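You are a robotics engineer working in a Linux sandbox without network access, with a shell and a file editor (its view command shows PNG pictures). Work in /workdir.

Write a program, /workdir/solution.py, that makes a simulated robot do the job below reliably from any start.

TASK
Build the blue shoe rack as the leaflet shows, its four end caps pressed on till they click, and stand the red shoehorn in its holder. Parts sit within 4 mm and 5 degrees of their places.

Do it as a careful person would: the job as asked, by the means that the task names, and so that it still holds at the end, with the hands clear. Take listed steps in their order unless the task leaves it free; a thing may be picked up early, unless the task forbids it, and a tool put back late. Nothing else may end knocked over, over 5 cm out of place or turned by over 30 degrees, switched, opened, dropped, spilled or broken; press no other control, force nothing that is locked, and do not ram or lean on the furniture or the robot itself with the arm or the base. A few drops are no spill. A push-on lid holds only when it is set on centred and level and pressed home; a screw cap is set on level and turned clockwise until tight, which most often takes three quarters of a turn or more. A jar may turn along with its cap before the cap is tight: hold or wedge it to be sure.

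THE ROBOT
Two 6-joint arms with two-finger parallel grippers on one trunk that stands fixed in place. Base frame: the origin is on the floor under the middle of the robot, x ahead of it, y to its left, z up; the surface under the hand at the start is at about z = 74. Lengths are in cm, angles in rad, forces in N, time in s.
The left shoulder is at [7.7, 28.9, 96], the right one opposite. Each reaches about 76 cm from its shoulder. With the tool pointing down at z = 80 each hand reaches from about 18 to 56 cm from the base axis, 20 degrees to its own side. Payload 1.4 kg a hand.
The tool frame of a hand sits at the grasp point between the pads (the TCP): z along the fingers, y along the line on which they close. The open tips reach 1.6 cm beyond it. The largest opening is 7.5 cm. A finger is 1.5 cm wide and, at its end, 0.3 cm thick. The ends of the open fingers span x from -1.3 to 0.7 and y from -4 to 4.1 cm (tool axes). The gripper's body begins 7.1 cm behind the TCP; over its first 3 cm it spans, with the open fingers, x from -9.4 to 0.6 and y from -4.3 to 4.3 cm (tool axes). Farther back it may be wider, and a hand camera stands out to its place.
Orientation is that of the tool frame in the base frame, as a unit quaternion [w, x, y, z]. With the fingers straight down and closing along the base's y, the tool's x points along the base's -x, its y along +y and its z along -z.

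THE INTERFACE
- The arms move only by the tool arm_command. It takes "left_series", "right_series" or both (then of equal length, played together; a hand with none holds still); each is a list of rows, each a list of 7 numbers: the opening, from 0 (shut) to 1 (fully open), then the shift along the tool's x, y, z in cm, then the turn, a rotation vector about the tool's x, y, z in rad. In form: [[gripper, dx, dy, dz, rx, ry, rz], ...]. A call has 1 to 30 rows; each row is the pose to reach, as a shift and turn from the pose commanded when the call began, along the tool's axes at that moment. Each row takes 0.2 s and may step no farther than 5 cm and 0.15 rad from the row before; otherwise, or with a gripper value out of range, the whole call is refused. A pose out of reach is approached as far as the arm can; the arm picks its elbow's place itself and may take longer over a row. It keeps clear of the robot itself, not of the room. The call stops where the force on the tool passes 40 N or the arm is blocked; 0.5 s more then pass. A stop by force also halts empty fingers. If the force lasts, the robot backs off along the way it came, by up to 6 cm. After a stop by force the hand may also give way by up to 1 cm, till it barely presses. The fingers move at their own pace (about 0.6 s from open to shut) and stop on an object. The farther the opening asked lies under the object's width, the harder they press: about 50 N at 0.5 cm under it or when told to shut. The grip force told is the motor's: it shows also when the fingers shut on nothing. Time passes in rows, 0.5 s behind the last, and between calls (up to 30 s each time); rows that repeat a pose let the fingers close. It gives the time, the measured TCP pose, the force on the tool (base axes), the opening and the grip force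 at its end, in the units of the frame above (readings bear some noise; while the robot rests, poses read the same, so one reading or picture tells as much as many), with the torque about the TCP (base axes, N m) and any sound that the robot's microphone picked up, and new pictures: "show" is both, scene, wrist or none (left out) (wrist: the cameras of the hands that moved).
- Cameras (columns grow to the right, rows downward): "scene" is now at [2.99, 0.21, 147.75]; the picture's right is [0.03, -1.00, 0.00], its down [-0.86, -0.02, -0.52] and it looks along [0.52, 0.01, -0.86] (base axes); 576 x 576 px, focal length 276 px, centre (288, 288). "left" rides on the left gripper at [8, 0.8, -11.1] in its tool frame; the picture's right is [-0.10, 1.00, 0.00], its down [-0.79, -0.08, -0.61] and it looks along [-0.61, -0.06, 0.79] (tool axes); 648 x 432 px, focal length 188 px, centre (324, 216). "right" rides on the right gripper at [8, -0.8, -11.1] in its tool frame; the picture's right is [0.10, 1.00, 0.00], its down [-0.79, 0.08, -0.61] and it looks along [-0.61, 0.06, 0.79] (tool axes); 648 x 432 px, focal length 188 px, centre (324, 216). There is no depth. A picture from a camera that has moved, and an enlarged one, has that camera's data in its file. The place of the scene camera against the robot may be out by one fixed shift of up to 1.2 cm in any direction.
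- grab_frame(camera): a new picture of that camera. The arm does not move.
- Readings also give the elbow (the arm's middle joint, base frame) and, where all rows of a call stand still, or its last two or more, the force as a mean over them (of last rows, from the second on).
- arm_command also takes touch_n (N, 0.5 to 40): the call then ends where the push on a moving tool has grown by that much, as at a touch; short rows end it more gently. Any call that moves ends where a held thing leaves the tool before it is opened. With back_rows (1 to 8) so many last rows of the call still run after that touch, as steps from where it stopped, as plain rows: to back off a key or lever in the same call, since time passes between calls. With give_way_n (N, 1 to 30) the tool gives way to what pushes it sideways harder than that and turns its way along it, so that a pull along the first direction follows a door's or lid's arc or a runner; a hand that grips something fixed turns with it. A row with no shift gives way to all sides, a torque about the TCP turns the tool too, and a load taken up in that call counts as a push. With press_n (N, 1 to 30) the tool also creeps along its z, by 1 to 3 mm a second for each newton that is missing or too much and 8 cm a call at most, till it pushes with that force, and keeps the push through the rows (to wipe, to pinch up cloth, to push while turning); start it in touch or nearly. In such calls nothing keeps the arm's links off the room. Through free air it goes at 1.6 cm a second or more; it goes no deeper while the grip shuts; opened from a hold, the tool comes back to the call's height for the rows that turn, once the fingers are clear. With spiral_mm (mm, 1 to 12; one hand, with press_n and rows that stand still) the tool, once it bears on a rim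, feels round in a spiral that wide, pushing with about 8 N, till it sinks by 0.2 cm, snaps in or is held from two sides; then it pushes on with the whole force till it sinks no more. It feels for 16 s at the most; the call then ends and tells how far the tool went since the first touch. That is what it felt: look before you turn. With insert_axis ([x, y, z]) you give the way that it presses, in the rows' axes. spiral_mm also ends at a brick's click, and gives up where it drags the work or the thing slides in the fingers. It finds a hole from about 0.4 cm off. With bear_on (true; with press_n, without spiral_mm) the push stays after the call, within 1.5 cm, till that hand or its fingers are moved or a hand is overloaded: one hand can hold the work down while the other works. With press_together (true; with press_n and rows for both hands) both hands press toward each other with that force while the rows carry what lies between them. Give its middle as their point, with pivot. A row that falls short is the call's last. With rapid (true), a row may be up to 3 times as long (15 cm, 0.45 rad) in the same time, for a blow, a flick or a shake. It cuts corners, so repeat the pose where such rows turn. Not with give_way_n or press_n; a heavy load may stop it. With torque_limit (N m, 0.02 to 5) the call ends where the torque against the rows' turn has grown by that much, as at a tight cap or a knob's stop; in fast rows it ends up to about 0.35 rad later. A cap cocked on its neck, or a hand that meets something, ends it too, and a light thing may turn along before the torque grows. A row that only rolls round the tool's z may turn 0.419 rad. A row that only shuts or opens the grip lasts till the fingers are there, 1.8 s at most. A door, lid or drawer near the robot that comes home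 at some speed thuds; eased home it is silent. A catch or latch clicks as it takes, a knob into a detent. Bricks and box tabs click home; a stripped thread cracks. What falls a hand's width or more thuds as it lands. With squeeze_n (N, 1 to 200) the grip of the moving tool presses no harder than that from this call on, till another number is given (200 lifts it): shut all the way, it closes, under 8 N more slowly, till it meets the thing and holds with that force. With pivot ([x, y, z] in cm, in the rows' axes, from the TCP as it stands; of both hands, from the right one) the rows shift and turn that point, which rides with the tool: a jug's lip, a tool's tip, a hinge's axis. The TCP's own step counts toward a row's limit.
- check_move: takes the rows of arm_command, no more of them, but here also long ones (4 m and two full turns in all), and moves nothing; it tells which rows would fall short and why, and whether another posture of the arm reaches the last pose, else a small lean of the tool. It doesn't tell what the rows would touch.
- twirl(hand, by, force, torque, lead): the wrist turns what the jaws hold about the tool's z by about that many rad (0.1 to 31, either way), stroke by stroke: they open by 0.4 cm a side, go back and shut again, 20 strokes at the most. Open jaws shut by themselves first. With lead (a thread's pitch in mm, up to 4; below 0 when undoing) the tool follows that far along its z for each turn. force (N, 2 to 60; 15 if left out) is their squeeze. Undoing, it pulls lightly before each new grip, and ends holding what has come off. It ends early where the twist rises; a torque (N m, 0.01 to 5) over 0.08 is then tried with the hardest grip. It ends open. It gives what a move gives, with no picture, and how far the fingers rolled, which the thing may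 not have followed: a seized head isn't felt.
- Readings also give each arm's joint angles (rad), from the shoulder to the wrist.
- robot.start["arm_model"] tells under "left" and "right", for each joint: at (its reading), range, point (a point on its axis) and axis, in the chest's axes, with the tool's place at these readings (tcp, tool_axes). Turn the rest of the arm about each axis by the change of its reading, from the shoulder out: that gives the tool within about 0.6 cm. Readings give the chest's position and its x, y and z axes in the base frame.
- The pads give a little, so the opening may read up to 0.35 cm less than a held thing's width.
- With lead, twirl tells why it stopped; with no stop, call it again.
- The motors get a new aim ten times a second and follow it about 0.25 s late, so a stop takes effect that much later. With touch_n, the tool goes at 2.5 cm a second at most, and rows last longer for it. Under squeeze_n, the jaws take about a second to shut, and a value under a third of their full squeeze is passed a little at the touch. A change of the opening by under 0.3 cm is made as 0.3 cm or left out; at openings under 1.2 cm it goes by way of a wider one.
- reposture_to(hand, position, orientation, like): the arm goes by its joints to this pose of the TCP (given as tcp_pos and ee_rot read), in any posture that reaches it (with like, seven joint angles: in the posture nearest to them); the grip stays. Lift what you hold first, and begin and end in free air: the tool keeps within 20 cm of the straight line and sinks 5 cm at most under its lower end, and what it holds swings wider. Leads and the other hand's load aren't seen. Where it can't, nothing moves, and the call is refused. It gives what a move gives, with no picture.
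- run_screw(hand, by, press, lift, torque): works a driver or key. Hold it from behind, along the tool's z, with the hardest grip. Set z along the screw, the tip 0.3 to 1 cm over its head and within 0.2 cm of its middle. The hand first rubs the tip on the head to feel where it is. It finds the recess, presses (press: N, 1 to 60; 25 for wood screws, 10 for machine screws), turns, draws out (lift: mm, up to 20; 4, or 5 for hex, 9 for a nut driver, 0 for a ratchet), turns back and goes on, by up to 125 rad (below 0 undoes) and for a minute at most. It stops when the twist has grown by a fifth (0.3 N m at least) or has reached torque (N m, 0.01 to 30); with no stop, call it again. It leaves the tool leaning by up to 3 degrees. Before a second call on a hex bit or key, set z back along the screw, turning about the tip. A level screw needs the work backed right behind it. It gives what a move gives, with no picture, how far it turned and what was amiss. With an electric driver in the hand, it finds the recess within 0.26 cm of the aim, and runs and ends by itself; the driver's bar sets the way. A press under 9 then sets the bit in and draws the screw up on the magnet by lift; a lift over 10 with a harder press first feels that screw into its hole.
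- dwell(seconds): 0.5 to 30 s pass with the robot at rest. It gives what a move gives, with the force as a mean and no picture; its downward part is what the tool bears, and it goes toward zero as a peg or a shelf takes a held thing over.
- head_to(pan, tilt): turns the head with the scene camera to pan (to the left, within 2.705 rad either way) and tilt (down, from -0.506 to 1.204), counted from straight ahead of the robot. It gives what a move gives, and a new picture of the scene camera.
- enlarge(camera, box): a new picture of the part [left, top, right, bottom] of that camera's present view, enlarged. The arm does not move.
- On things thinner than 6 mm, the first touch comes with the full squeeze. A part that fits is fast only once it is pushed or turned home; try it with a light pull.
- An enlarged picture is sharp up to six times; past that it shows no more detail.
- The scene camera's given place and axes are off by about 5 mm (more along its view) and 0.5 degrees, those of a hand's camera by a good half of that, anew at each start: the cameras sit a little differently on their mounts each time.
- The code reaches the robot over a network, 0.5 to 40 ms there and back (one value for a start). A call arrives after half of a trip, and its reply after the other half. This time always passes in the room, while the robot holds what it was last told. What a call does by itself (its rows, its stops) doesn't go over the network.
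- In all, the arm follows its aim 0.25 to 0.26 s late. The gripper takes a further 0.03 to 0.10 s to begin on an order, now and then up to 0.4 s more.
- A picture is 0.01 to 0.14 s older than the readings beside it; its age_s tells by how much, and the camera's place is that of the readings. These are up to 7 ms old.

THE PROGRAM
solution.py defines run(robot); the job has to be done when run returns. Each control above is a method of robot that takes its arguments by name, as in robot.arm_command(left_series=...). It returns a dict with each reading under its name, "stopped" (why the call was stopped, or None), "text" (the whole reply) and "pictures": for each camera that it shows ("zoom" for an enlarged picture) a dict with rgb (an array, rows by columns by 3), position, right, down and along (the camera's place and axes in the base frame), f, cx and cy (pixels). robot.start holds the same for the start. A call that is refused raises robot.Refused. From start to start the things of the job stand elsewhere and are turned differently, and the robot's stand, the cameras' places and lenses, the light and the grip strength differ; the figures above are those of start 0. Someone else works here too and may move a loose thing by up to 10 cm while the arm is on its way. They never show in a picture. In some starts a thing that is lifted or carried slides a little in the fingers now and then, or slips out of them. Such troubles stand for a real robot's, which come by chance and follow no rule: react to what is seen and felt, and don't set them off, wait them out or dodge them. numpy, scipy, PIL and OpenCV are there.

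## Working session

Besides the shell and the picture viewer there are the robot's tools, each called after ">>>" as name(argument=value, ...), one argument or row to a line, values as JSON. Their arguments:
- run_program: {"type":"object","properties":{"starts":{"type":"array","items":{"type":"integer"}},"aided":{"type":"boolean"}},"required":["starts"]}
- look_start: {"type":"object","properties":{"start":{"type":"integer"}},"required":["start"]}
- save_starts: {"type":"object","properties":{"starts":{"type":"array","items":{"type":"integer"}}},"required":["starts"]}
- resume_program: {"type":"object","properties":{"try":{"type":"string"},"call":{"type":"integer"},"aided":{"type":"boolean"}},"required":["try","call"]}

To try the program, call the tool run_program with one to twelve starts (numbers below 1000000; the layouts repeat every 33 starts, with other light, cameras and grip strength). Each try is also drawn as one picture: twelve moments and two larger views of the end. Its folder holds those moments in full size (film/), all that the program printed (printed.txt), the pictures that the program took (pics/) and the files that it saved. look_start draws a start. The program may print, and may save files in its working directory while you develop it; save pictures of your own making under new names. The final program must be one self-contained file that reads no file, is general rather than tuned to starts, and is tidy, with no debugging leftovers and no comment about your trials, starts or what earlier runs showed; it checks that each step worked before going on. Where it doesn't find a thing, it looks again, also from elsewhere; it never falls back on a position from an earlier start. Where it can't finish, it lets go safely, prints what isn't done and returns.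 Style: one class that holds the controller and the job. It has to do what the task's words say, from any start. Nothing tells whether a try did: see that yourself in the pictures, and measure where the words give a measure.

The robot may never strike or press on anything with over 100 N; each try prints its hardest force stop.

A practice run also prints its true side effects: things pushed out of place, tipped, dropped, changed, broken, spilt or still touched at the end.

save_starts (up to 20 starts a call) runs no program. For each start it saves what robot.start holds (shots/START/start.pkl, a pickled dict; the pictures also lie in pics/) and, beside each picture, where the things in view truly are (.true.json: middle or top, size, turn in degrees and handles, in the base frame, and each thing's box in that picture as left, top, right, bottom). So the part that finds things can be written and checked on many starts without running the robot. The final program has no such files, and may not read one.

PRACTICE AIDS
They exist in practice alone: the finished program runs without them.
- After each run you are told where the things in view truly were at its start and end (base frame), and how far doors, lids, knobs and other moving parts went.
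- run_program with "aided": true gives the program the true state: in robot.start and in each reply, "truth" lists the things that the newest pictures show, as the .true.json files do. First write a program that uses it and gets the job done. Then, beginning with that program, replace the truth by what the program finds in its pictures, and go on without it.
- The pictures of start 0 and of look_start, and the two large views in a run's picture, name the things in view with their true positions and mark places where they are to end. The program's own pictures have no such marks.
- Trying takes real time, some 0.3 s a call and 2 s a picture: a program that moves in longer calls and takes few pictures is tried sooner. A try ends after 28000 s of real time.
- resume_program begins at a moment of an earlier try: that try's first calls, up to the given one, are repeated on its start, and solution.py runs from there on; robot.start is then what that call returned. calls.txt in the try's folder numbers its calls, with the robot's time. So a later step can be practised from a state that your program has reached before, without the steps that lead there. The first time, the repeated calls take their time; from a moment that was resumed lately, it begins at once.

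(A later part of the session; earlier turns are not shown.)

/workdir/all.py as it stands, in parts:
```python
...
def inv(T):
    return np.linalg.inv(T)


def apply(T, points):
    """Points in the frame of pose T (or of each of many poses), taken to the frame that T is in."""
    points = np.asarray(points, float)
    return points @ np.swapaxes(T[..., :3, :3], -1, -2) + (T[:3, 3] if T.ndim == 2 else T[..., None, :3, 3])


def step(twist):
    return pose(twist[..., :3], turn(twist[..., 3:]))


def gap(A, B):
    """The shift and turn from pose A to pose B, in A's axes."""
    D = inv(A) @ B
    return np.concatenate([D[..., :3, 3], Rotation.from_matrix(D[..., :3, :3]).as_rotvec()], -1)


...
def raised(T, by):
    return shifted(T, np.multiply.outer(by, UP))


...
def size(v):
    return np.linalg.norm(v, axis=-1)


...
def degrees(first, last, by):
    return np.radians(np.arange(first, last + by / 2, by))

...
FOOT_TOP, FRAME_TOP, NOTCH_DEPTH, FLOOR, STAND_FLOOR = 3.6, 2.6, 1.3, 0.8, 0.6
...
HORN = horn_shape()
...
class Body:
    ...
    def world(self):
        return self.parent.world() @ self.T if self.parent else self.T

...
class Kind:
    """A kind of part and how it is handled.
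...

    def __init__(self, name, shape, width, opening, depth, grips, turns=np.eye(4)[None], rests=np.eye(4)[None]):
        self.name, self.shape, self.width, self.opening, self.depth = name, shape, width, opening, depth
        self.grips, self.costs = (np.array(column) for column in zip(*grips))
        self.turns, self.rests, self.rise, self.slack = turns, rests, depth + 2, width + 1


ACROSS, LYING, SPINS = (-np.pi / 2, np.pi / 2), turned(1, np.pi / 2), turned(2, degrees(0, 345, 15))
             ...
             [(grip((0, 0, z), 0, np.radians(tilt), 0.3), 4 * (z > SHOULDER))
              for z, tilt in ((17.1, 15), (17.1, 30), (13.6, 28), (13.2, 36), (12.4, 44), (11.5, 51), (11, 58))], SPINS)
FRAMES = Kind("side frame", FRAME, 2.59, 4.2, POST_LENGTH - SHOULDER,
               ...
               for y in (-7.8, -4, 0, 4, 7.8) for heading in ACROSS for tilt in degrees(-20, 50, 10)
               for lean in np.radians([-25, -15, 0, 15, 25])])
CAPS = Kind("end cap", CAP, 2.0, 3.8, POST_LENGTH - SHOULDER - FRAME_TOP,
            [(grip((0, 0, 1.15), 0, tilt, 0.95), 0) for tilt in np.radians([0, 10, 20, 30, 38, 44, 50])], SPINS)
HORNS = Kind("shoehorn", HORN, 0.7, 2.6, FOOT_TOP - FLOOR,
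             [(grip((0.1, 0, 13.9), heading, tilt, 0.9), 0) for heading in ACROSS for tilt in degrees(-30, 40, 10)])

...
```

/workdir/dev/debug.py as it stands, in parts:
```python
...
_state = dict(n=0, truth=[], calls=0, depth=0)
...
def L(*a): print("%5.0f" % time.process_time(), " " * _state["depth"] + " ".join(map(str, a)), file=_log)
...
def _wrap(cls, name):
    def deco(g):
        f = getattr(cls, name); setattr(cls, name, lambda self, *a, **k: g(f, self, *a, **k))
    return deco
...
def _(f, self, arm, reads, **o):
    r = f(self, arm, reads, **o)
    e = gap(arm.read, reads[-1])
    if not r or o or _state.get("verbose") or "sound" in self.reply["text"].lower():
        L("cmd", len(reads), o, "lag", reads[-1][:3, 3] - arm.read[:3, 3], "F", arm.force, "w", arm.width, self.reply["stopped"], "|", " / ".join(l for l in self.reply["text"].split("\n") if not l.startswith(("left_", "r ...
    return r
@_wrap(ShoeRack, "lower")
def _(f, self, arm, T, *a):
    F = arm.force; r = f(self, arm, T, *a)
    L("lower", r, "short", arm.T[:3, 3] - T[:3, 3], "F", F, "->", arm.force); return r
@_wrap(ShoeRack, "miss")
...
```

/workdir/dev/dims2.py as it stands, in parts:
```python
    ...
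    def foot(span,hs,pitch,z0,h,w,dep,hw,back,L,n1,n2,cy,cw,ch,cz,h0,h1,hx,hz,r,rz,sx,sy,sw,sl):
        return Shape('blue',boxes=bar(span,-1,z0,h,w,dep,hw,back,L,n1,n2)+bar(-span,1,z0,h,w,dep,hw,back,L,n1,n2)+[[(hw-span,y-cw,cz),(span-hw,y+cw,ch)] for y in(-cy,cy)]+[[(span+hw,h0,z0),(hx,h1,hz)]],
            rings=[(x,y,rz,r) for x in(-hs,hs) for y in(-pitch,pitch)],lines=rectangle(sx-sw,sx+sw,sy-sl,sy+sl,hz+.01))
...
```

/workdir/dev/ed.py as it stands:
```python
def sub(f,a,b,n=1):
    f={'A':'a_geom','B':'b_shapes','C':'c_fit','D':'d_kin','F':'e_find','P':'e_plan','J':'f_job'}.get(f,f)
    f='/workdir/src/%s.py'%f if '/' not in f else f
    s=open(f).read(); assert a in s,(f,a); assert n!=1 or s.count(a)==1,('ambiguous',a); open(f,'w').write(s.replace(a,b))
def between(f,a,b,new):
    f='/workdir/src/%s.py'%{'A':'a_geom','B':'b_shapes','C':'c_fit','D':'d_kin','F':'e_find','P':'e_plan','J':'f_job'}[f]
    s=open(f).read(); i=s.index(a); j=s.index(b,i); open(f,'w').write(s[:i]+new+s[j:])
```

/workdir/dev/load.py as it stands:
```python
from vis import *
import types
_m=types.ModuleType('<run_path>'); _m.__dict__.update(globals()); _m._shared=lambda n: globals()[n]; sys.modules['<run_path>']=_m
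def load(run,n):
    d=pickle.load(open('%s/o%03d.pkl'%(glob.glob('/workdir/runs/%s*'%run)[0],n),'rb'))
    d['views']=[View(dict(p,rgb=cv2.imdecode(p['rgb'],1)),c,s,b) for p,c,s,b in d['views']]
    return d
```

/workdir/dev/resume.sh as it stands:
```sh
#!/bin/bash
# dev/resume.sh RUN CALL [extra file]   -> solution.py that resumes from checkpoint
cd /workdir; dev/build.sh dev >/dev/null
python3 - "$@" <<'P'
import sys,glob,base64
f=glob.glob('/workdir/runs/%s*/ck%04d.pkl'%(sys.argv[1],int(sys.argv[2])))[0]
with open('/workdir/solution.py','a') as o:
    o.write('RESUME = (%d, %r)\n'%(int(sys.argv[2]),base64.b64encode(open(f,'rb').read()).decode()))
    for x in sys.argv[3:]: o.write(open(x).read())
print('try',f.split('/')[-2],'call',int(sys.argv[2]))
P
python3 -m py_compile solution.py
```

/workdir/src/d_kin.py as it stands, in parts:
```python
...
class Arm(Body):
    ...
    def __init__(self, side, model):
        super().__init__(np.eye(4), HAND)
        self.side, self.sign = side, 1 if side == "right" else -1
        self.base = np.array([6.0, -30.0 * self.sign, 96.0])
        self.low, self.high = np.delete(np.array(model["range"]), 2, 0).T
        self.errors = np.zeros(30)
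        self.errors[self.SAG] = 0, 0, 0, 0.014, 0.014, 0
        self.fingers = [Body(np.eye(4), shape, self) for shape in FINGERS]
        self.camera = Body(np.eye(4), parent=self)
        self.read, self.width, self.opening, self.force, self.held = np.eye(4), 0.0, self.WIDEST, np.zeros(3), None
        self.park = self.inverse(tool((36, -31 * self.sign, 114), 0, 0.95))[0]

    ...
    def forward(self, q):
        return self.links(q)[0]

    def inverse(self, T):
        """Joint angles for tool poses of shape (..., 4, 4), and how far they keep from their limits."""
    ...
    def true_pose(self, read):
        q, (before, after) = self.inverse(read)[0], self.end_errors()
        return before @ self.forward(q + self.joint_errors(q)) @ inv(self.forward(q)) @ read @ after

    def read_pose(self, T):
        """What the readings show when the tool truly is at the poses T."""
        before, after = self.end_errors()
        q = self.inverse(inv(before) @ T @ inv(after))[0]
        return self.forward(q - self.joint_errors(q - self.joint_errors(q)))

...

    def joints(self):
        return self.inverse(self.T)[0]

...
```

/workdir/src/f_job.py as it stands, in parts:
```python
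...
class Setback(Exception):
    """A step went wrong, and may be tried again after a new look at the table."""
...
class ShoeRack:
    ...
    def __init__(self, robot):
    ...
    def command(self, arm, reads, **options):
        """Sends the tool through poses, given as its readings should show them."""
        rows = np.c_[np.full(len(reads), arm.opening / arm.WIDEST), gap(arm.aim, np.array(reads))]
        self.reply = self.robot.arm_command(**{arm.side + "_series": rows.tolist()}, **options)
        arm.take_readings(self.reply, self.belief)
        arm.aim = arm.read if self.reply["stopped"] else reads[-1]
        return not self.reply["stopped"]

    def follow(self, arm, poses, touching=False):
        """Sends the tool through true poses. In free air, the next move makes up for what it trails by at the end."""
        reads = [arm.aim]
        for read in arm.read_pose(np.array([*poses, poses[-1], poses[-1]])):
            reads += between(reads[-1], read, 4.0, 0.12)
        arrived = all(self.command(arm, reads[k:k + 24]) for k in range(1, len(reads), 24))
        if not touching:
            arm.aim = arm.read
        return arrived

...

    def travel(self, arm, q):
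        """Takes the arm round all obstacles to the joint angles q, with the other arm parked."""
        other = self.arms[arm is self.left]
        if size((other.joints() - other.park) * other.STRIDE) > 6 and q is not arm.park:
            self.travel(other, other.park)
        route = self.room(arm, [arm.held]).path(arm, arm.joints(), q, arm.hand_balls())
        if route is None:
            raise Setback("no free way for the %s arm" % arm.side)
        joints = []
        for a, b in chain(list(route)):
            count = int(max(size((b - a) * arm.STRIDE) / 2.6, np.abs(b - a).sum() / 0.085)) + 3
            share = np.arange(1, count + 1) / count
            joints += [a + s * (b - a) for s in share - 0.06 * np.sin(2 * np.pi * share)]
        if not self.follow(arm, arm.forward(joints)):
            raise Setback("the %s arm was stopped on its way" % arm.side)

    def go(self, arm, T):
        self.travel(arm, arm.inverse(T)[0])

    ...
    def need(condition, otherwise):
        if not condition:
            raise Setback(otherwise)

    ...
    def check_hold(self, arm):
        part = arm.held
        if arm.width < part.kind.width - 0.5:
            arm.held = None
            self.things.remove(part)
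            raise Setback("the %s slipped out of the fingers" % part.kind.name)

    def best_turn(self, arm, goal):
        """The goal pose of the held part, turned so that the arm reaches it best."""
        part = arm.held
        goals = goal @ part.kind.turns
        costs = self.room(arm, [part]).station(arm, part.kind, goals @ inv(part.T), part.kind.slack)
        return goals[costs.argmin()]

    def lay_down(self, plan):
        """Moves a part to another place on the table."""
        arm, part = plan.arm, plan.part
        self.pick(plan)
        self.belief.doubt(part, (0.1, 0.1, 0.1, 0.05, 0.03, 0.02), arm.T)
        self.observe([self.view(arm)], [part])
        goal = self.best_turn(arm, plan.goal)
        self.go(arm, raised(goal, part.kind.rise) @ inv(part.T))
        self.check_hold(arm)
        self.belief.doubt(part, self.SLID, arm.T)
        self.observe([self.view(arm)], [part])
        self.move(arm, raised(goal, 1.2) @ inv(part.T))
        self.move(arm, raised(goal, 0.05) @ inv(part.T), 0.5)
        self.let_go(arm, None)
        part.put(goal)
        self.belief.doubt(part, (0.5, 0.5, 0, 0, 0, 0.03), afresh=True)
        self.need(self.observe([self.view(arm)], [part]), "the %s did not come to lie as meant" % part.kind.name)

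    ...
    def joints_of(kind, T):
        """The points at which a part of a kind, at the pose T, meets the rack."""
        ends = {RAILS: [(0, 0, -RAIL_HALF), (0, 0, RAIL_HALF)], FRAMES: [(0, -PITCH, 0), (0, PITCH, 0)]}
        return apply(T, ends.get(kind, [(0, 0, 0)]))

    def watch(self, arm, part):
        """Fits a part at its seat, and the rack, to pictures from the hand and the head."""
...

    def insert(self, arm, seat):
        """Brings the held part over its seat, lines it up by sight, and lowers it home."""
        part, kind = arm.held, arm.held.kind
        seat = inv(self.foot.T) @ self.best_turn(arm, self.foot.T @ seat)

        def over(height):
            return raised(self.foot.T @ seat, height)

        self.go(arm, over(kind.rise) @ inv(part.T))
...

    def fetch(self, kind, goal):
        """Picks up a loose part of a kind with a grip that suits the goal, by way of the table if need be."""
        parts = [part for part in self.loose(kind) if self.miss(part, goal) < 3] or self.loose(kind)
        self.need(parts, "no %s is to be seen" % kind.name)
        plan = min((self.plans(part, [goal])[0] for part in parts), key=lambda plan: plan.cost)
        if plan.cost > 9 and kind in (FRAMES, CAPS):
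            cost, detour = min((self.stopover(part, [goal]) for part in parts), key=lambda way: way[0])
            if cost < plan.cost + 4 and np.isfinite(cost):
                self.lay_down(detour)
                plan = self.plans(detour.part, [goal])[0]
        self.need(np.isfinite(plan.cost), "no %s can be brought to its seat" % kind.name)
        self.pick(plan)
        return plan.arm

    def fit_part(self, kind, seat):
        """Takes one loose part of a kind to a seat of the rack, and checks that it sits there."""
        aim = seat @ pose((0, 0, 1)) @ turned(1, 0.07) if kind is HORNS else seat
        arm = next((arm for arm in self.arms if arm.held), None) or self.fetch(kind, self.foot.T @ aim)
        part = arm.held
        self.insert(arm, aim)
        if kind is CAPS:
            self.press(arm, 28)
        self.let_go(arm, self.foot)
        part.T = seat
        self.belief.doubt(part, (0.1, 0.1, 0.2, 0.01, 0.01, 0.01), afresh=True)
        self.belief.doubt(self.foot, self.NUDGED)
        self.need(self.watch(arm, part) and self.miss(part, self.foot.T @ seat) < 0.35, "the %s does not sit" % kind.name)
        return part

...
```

```bash
cd /workdir; grep -E "##|Trace|Error" runs/018_start4/log.txt | cut -c7-200
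```

```text
## posture [1.06 0.91 0.78 0.92 1.92 0.53] natural [  0.    16.02 -81.68  65.65   0.     0.  ]
## 1 fast along -0.03 cross -0.06 up -0.36 joint lag [  1.    0.3  13.1 -11.    2.8  -0.8]
## 1 fast along -0.08 cross 0.02 up -0.06 joint lag [ 2.8  2.1 -2.1  3.2  4.4  2.8]
## 1    on 0.3 along 0.05 cross -0.03 up -0.28 joint lag [  0.5   7.1 -14.1   9.6   3.1   0.7]
## 1 fast along 0.01 cross 0.03 up -0.03 joint lag [ 1.   3.2 -4.7  3.2  3.3  5.2]
## 1 fast along -0.03 cross -0.05 up -0.26 joint lag [  1.1  -6.1  21.9 -15.6   4.1   2.7]
## 1    on 0.3 along -0.06 cross -0.12 up -0.53 joint lag [  0.5  -9.7  27.  -17.5   3.7   2.1]
## 1 fast along -0.06 cross -0.07 up 0.00 joint lag [ 1.9 -3.5  6.4 -0.9  6.4  5.2]
## 1 fast along -0.01 cross -0.04 up -0.02 joint lag [ 1.  -3.1  6.9 -3.7  4.   2.6]
## 1    on 0.3 along -0.01 cross -0.14 up -0.47 joint lag [-0.7 -1.5  8.9 -5.   3.1  1.6]
## 1    on 0.6 along -0.15 cross -0.15 up -0.77 joint lag [-0.1  1.   2.7  2.9  1.5  1.4]
## 1    wait along -0.15 cross -0.15 up -0.77 joint lag [-0.1  1.   2.7  2.9  1.5  1.4]
## 1 slow along -0.00 cross -0.00 up -0.14 joint lag [-0.1 -3.1 11.5 -8.4  1.3  4.3]
## 1 slow along -0.20 cross -0.08 up -0.25 joint lag [ -0.1  -7.6  22.1 -10.4   0.    5.5]
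## 1    on 0.3 along -0.20 cross -0.02 up -0.50 joint lag [  0.3  -8.   21.2 -10.5  -1.7   4. ]
## 1 slow along -0.16 cross -0.04 up -0.16 joint lag [ 2.7 -4.9 14.6 -6.2  4.9  4.7]
## 1 slow along -0.13 cross -0.08 up -0.15 joint lag [-0.8 -3.6 11.  -3.5 -0.4  4.8]
## 1    on 0.3 along -0.14 cross -0.11 up -0.57 joint lag [ -0.3  -8.   24.4 -13.7   1.3   4.7]
## 1 slow along -0.03 cross -0.08 up -0.18 joint lag [-1.  -1.   8.2 -4.9  0.3  2.1]
## 1 slow along -0.01 cross -0.01 up -0.32 joint lag [-1.7  1.8  8.4 -8.4 -3.4  0.3]
## 1    on 0.3 along -0.01 cross -0.06 up -0.63 joint lag [ -2.6  -0.4  12.8 -10.8  -3.8  -0.5]
## 1    on 0.6 along 0.03 cross 0.02 up -0.80 joint lag [-2.6  2.3  3.3 -5.3 -5.1 -0.3]
## 1    wait along 0.03 cross 0.02 up -0.80 joint lag [-2.6  2.3  3.3 -5.3 -5.1 -0.3]
## 1 brisk along -0.04 cross -0.16 up -0.41 joint lag [ -4.9  -3.3  20.4 -13.8  -5.4   2.5]
## 1 brisk along 0.27 cross 0.12 up 0.29 joint lag [-1.6 -6.1  3.7 -8.7 -0.6  1. ]
## 1    on 0.3 along -0.06 cross -0.15 up -0.24 joint lag [-1.9 -3.4  3.1  2.2 -0.7 -0.6]
## 1 brisk along -0.02 cross -0.21 up -0.22 joint lag [-5.2  0.7  5.5 -1.4 -4.2  2. ]
## 1 brisk along 0.10 cross -0.15 up 0.02 joint lag [-0.  -2.1  4.  -2.8  6.4  0.3]
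## 1    on 0.3 along 0.01 cross -0.15 up -0.50 joint lag [-2.6 -1.3  9.6 -6.7 -1.1 -1.3]
## 1 brisk along -0.10 cross -0.23 up -0.12 joint lag [-1.  -2.7  8.1 -0.5  2.4 -0.1]
## 1 brisk along -0.00 cross -0.12 up -0.01 joint lag [-1.1 -3.   5.8 -1.9  1.6  1.3]
## 1    on 0.3 along -0.01 cross -0.16 up -0.39 joint lag [-1.  -2.   6.7 -2.2  3.6  3.3]
## 1    on 0.6 along -0.09 cross -0.16 up -0.87 joint lag [-1.   2.9  3.5  0.3  1.7  2.5]
## 1    wait along -0.08 cross -0.15 up -0.86 joint lag [-0.9  3.5  2.   1.2  1.7  2.6]
## 1 steps along -0.11 cross -0.26 up -0.35 joint lag [ -0.5  -8.6  28.5 -16.3   4.   -0.3]
## 1 steps along -0.12 cross -0.18 up -0.69 joint lag [  1.   -4.8  19.2 -10.5   4.2  -0.9]
## 1 steps along -0.18 cross -0.16 up -0.85 joint lag [ 1.  -3.6 14.8 -5.9  2.9 -0.2]
## 1 steps along -0.09 cross -0.14 up -1.08 joint lag [  0.7  -4.9  19.7 -13.2   2.3  -3.5]
## 1 steps along -0.04 cross -0.15 up -1.19 joint lag [-0.1 -3.2 13.1 -8.3  2.5 -2.3]
## 1 steps along -0.04 cross -0.18 up -1.40 joint lag [-0.8 -3.5 13.8 -8.3  1.9 -2.4]
## 1 steps along -0.20 cross -0.22 up -1.72 joint lag [  0.4  -6.5  22.8 -11.1   2.5  -0.8]
## 1 steps along -0.20 cross -0.21 up -1.86 joint lag [ 0.5 -5.8 19.1 -8.1  2.6 -0.7]
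## posture [0.57 0.19 1.86 0.83 2.15 1.1 ] natural [  0.   -10.2  -40.52  50.73   0.     0.  ]
## 2 fast along -0.05 cross -0.00 up 0.03 joint lag [ 2.9 -2.8  2.9 -1.6  1.8 -1.3]
## 2 fast along -0.03 cross 0.05 up -0.20 joint lag [-1.6  1.9  5.6 -9.6 -4.  -3.7]
## 2    on 0.3 along -0.07 cross 0.02 up -0.30 joint lag [-1.9  0.1 -1.1  0.2 -5.5 -3.3]
## 2 fast along -0.02 cross -0.10 up -0.02 joint lag [-1.4 -0.3  0.7  1.  -1.4 -2.9]
## 2 fast along -0.03 cross 0.00 up -0.09 joint lag [-1.1  1.2  1.7 -1.8 -1.8  2.1]
## 2    on 0.3 along 0.01 cross 0.06 up -0.26 joint lag [-2.7  0.3 -2.4  0.1 -4.2 -2.8]
## 2 fast along -0.02 cross 0.02 up 0.14 joint lag [ 2.  -2.7 -1.9  4.   1.8  2.1]
## 2 fast along 0.01 cross -0.06 up 0.03 joint lag [-2.6 -4.9  4.8 -4.1 -2.9 -5.5]
## 2    on 0.3 along -0.06 cross -0.02 up -0.33 joint lag [ 1.1 -1.5  3.1 -2.6 -0.7 -3.1]
## 2    on 0.6 along -0.15 cross -0.10 up -0.52 joint lag [ 1.9 -5.   2.2  3.1 -2.  -3.8]
## 2    wait along -0.15 cross -0.10 up -0.52 joint lag [ 1.9 -5.   2.2  3.1 -2.  -3.8]
## 2 slow along -0.08 cross 0.05 up -0.11 joint lag [ 4.8  2.2  2.2 -0.9  3.9  7.9]
## 2 slow along -0.18 cross -0.12 up -0.05 joint lag [ 3.3 -2.6  4.5  1.6 -0.2  0.3]
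## 2    on 0.3 along -0.10 cross -0.04 up -0.26 joint lag [ 1.  -5.6  5.  -1.5 -1.9 -1.4]
## 2 slow along -0.05 cross 0.06 up 0.01 joint lag [ 2.  -2.9  3.6 -3.1  0.5  1.9]
## 2 slow along -0.01 cross 0.10 up 0.05 joint lag [ 2.5  0.7 -2.3  2.6  2.7  7.7]
## 2    on 0.3 along -0.03 cross 0.10 up -0.22 joint lag [ 3.1  0.1 -2.8  4.1  2.8  8.3]
## 2 slow along -0.05 cross -0.05 up -0.05 joint lag [ 0.6 -2.4  5.  -4.  -0.8 -3.8]
## 2 slow along -0.14 cross -0.01 up 0.04 joint lag [ 2.2 -5.   4.2 -0.5 -1.6 -0. ]
## 2    on 0.3 along -0.17 cross -0.05 up -0.32 joint lag [ 2.8 -6.   7.9 -2.8 -1.4  0.6]
## 2    on 0.6 along 0.01 cross 0.04 up -0.56 joint lag [-0.6 -5.5  5.8 -6.6 -1.6 -3.6]
## 2    wait along 0.01 cross 0.04 up -0.56 joint lag [-0.6 -5.5  5.8 -6.6 -1.6 -3.6]
## 2 brisk along -0.04 cross 0.02 up 0.05 joint lag [ 1.9  1.9 -4.3  4.3  0.9  0.2]
## 2 brisk along -0.12 cross 0.09 up 0.06 joint lag [ 2.7  2.3 -5.8  5.6 -1.6  1.5]
## 2    on 0.3 along -0.10 cross 0.09 up -0.35 joint lag [ 2.1  3.6 -2.8  1.  -1.7  0.8]
## 2 brisk along -0.01 cross 0.11 up -0.00 joint lag [-1.4  2.4 -3.2 -1.2 -4.  -3.5]
## 2 brisk along -0.22 cross -0.24 up -0.19 joint lag [ 2.2 -2.3  9.1  0.7 -0.5  4.4]
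## 2    on 0.3 along -0.10 cross -0.02 up -0.37 joint lag [ 2.7 -1.9  5.1 -2.7  0.5  1.5]
## 2 brisk along -0.34 cross 0.03 up -0.02 joint lag [ 8.3 -1.6  1.7  6.8  0.7 12.8]
## 2 brisk along -0.12 cross 0.08 up -0.02 joint lag [ 3.5  5.  -5.9  5.9 -0.   4.9]
## 2    on 0.3 along -0.17 cross 0.07 up -0.31 joint lag [ 2.4  2.9 -4.3  4.9 -3.1  1.8]
## 2    on 0.6 along -0.09 cross 0.01 up -0.59 joint lag [ 0.9  0.2 -1.3  2.1 -2.  -0.5]
## 2    wait along -0.09 cross 0.01 up -0.59 joint lag [ 0.9  0.2 -1.3  2.1 -2.  -0.5]
## 2 steps along -0.15 cross -0.08 up -0.08 joint lag [ 3.1 -4.3  8.2 -2.4  0.7  4.1]
## 2 steps along -0.13 cross 0.01 up -0.44 joint lag [ 4.6 -2.6  5.1 -0.8  2.6  7.4]
## 2 steps along -0.09 cross 0.03 up -0.57 joint lag [ 2.9 -4.4  4.6 -2.   0.7  2.8]
## 2 steps along -0.03 cross 0.01 up -0.71 joint lag [ 1.7 -3.1  0.5  2.5  1.8  4. ]
## 2 steps along -0.05 cross -0.11 up -0.95 joint lag [ 0.  -5.7  4.8  0.5 -0.2  0.5]
## 2 steps along -0.09 cross -0.03 up -1.14 joint lag [ 3.5 -4.7  3.8  0.5  2.1  1.7]
## 2 steps along -0.13 cross -0.14 up -1.47 joint lag [ 2.9 -3.7  7.2 -1.   1.2  1.4]
## 2 steps along -0.13 cross -0.06 up -1.51 joint lag [ 2.6 -5.   2.1  3.5 -0.2  0.7]
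```

```bash
cd /workdir
cd dev; python3 - <<'E'
from ed import *
between('J','    def follow(self','    def travel(self','''    def follow(self, arm, poses, trust=1.0):
        """Sends the tool through true poses. Later moves make up for a share, trust, of what it ends up trailing by."""
        reads = [arm.aim]
        for read in arm.read_pose(np.array([*poses, poses[-1], poses[-1]])):
            reads += between(reads[-1], read, 4.0, 0.12)
        arrived = all(self.command(arm, reads[k:k + 24]) for k in range(1, len(reads), 24))
        arm.allow_for_trailing(trust)
        return arrived

    def move(self, arm, T, pace=1.5, trust=1.0):
        """Moves the tool straight to a pose, by pace cm a row."""
        return self.follow(arm, between(arm.true_pose(arm.aim), T, pace, 0.06), trust)

    def settle(self, arm, T, within, points=((0, 0, 0),)):
        """Brings the tool to a pose exactly, so that some points of its frame miss their places by less than within.

        Friction makes each joint trail its command. It trails by about the same amount each time it arrives from
        the same side, so the tool comes from above with every joint, as it does when it goes on downward.
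        """
        q, above = arm.inverse(np.array([T, raised(T, 1.3)]))[0]
        extra = np.sign(above - q + 0.003) * np.maximum(arm.PLAY - np.abs(above - q), 0)
        dip = (apply(T, points) - apply(arm.forward(q + extra), points))[:, 2].max()
        above = above + (above - q) * max(dip, 0) / 1.3
        back = above + extra - q
        if size(gap(arm.T, T)[:3]) > 3:
            self.move(arm, raised(T, 1.0))
        for _ in range(5):
            self.follow(arm, arm.forward([above, *(q + share * back for share in (1, 1, 0.7, 0.45, 0.25, 0.1, 0))]), 0)
            miss = size((apply(arm.T, points) - apply(T, points)) * [1, 1, 0.3]).max()
            arm.allow_for_trailing(np.interp(miss, (0.12, 0.35), (0.4, 0.9)))
            if miss < within:
                break

''')
sub('D','''    def joints(self):''','''    def allow_for_trailing(self, share):
        """Moves aim, the readings that the present command is expected to give, toward the actual readings."""
        self.aim = self.aim @ step(share * gap(self.aim, self.read))

    def joints(self):''')
sub('D','''        self.park = self.inverse(tool''','''        self.aim, self.park = np.eye(4), self.inverse(tool''')
between('J','    def insert(self','    def fetch(self','''    def line_up(self, arm, seat):
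        """Brings the held part, by sight, to hover exactly over the mouth of its seat."""
        part, kind = arm.held, arm.held.kind
        self.check_hold(arm)
        for _ in range(5):
            self.belief.doubt(part, 0.1 * self.SLID, arm.T)
            if not self.watch(arm, part):
                self.belief.doubt(part, 4 * self.SLID, arm.T)
                self.belief.doubt(self.foot, self.ROUGH)
                self.need(self.watch(arm, part), "the %s and its seat are not to be seen" % kind.name)
            hover = raised(self.foot.T @ seat, kind.depth + 0.35)
            miss = self.miss(part, hover, 0.3)
            if miss > kind.play:
                self.settle(arm, hover @ inv(part.T), kind.play, self.joints_of(kind, part.T))
            if miss < 0.25:
                break

    def lower(self, arm, seat):
        """Lowers the held part toward its seat until it meets something, and tells how high over the seat it is."""
        part, kind = arm.held, arm.held.kind
        for depth in (0.15 + kind.shove, 0.7 + kind.shove, 2.2, 3.2, kind.depth):
            goal = raised(self.foot.T @ seat, max(kind.depth - depth, 0))
            self.move(arm, goal @ inv(part.T), 0.25, trust=0)
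            if depth >= kind.depth or part.world()[2, 3] - goal[2, 3] > kind.shove * (1 + 0.3 * depth):
                return part.world()[2, 3] - (self.foot.T @ seat)[2, 3]

    def insert(self, arm, seat):
        """Sets the held part lightly on its seat, again and again until it sinks in."""
        part, kind = arm.held, arm.held.kind
        seat = inv(self.foot.T) @ self.best_turn(arm, self.foot.T @ seat)
        self.go(arm, raised(self.foot.T @ seat, kind.rise) @ inv(part.T))
        for doubt in [1] + [0.5] * 19:
            self.belief.doubt(self.foot, doubt * np.array(self.NUDGED))
            self.belief.doubt(part, doubt * self.SLID, arm.T)
            self.line_up(arm, seat)
            if self.lower(arm, seat) < kind.depth - kind.caught:
                return
            self.move(arm, raised(self.foot.T @ seat, kind.depth + 1.2) @ inv(part.T), 0.8, trust=0)
            self.settle(arm, raised(self.foot.T @ seat, kind.depth + 0.5) @ inv(part.T), 0.3)
        raise Setback("the %s would not go into its seat" % kind.name)

    def press(self, arm, force):
        """Presses straight down, harder and harder, and tells whether something clicked before the force was reached."""
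        start = arm.T
        for depth in np.arange(0.4, 4.0, 0.4):
            self.follow(arm, [raised(start, -depth)], trust=0)
            if "click" in self.reply["text"].lower():
                return True
            if arm.force[2] > force or self.reply["stopped"]:
                break
            arm.aim = raised(arm.read, arm.aim[2, 3] - arm.read[2, 3])
        return False

''')
sub('J','''            self.press(arm, 28)
''','''            self.press(arm, 33)
            self.move(arm, raised(arm.T, 0.1), trust=0)
''')
sub('J','''raised(goal, 0.05) @ inv(part.T), 0.5)''','''raised(goal, 0.05) @ inv(part.T), 0.5, trust=0)''')
sub('P','''    def __init__(self, name, shape, width, opening, depth, grips, turns=np.eye(4)[None], rests=np.eye(4)[None]):
''','''    def __init__(self, name, shape, width, opening, depth, grips, turns=np.eye(4)[None], rests=np.eye(4)[None],
                 play=0.12, shove=0.5, caught=0.7):
        self.play, self.shove, self.caught = play, shove, caught
''')
sub('P','''(11, 58))], SPINS)''','''(11, 58))], SPINS,
             play=0.07, shove=0.27, caught=1.1)''')
sub('P','''for tilt in degrees(-30, 40, 10)])''','''for tilt in degrees(-30, 40, 10)],
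             play=0.09, shove=0.27)''')
sub('P','''for lean in np.radians([-25, -15, 0, 15, 25])])''','''for lean in np.radians([-25, -15, 0, 15, 25])], caught=1.4)''')
sub('P','''HORNS = Kind("shoehorn", HORN, 0.7, 2.6, FOOT_TOP - FLOOR,''','''HORNS = Kind("shoehorn", HORN, 0.7, 2.6, FOOT_TOP - FLOOR - 1,''')
D='/workdir/dev/debug.py'
sub(D,'''def _(f, self, arm, T, *a):
    F = arm.force; r = f(self, arm, T, *a)
    L("lower", r, "short", arm.T[:3, 3] - T[:3, 3], "F", F, "->", arm.force); return r''','''def _(f, self, arm, seat, *a):
    F = arm.force; p = arm.held; e = (self.joints_of(p.kind, p.world()) - self.joints_of(p.kind, raised(self.foot.T @ seat, p.kind.depth))).ravel(); r = f(self, arm, seat, *a)
    L("LOWER", p.kind.name, "from", e, "left %.2f of %.1f" % (r, p.kind.depth), "trail", arm.read[:3, 3] - arm.aim[:3, 3], "F", F, "->", arm.force); return r
@_wrap(ShoeRack, "press")
def _(f, self, *a):
    _state["verbose"] = True; r = f(self, *a); _state["verbose"] = False; return r''')
sub(D,'''"lag", reads[-1][:3, 3] - arm.read[:3, 3],''','''"at", arm.read[:3, 3], "lag", reads[-1][:3, 3] - arm.read[:3, 3],''')
sub(D,'''("left_", "right_", "t:", "chest", "head")''','''("left_", "right_", "t:", "chest", "head", "right joints", "left joints")''')
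E
sed -n '/def fit_part/,/# ---/p' ../src/f_job.py; grep -n "aim, self.park" ../src/d_kin.py
```

```text
    def fit_part(self, kind, seat):
        """Takes one loose part of a kind to a seat of the rack, and checks that it sits there."""
        aim = seat @ pose((0, 0, 1)) @ turned(1, 0.07) if kind is HORNS else seat
        arm = next((arm for arm in self.arms if arm.held), None) or self.fetch(kind, self.foot.T @ aim)
        part = arm.held
        self.insert(arm, aim)
        if kind is CAPS:
            self.press(arm, 33)
            self.move(arm, raised(arm.T, 0.1), trust=0)
        self.let_go(arm, self.foot)
        part.T = seat
        self.belief.doubt(part, (0.1, 0.1, 0.2, 0.01, 0.01, 0.01), afresh=True)
        self.belief.doubt(self.foot, self.NUDGED)
        self.need(self.watch(arm, part) and self.miss(part, self.foot.T @ seat) < 0.35, "the %s does not sit" % kind.name)
        return part

    # ------------------------------------------------------------ the steps
28:        self.aim, self.park = np.eye(4), self.inverse(tool((36, -31 * self.sign, 114), 0, 0.95))[0]
```

```bash
cd /workdir; grep -h "RAIL 0\." runs/015_start*/log.txt | cut -c8-150 | head -40
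```

```text
 obs#23 OK FOOT 0.87/1333 RAIL 0.95/231 moved 0.27  | RAIL err [ 0.03 -0.   -0.19]
 obs#24 OK FOOT 0.86/1368 RAIL 0.94/244 moved 0.15  | RAIL err [ 0.04  0.02 -0.19]
obs#25 OK FOOT 0.84/1589 RAIL 0.95/417 moved 0.13  | RAIL err [ 0.06 -0.   -0.15]
 obs#28 OK FOOT 0.86/1466 RAIL 0.91/222 moved 0.13  | RAIL err [-0.02 -0.   -0.17]
 obs#29 OK FOOT 0.84/1379 RAIL 0.91/221 moved 0.05  | RAIL err [ 0.01 -0.05 -0.17]
obs#30 OK FOOT 0.84/1512 RAIL 0.96/359 moved 0.13  | RAIL err [-0.01  0.02 -0.14]
 obs#33 OK FOOT 0.82/1230 RAIL 0.93/216 moved 0.13  | RAIL err [ 0.07  0.01 -0.21]
 obs#34 OK FOOT 0.81/1189 RAIL 0.89/224 moved 0.11  | RAIL err [ 0.03 -0.02 -0.18]
obs#35 OK FOOT 0.80/1315 RAIL 0.93/354 moved 0.11  | RAIL err [-0.06  0.14 -0.14]
 obs#38 OK FOOT 0.80/1052 RAIL 0.73/226 moved 0.05  | RAIL err [-0.04 -0.08 -0.14]
 obs#39 OK FOOT 0.80/1034 RAIL 0.89/230 moved 0.09  | RAIL err [ 0.01 -0.06 -0.08]
obs#40 OK FOOT 0.77/1099 RAIL 0.93/328 moved 0.11  | RAIL err [-0.05  0.05 -0.12]
 obs#28 OK FOOT 0.90/1636 RAIL 0.78/266 moved 0.26  | RAIL err [-0.02  0.08 -0.54]
 obs#29 OK FOOT 0.88/1466 RAIL 0.93/290 moved 0.16  | RAIL err [ 0.06  0.09 -0.36]
obs#30 OK FOOT 0.84/1835 RAIL 0.92/424 moved 0.17  | RAIL err [-0.07  0.15 -0.13]
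 obs#33 OK FOOT 0.84/1632 RAIL 0.92/240 moved 0.18  | RAIL err [-0.08  0.1  -0.12]
 obs#34 OK FOOT 0.82/1512 RAIL 0.90/248 moved 0.15  | RAIL err [-0.07  0.12 -0.19]
obs#35 OK FOOT 0.83/1689 RAIL 0.90/415 moved 0.10  | RAIL err [-0.11  0.14 -0.11]
 obs#38 OK FOOT 0.81/1387 RAIL 0.95/229 moved 0.12  | RAIL err [ 0.02  0.02 -0.11]
 obs#39 OK FOOT 0.80/1322 RAIL 0.94/238 moved 0.08  | RAIL err [-0.04 -0.03 -0.15]
obs#40 OK FOOT 0.80/1439 RAIL 0.94/366 moved 0.09  | RAIL err [-0.05  0.12 -0.09]
 obs#43 OK FOOT 0.82/1178 RAIL 0.92/226 moved 0.08  | RAIL err [-0.05  0.08 -0.11]
 obs#44 OK FOOT 0.83/1135 RAIL 0.94/234 moved 0.13  | RAIL err [-0.03  0.02 -0.06]
obs#45 OK FOOT 0.82/1227 RAIL 0.95/360 moved 0.12  | RAIL err [-0.04  0.07 -0.09]
```

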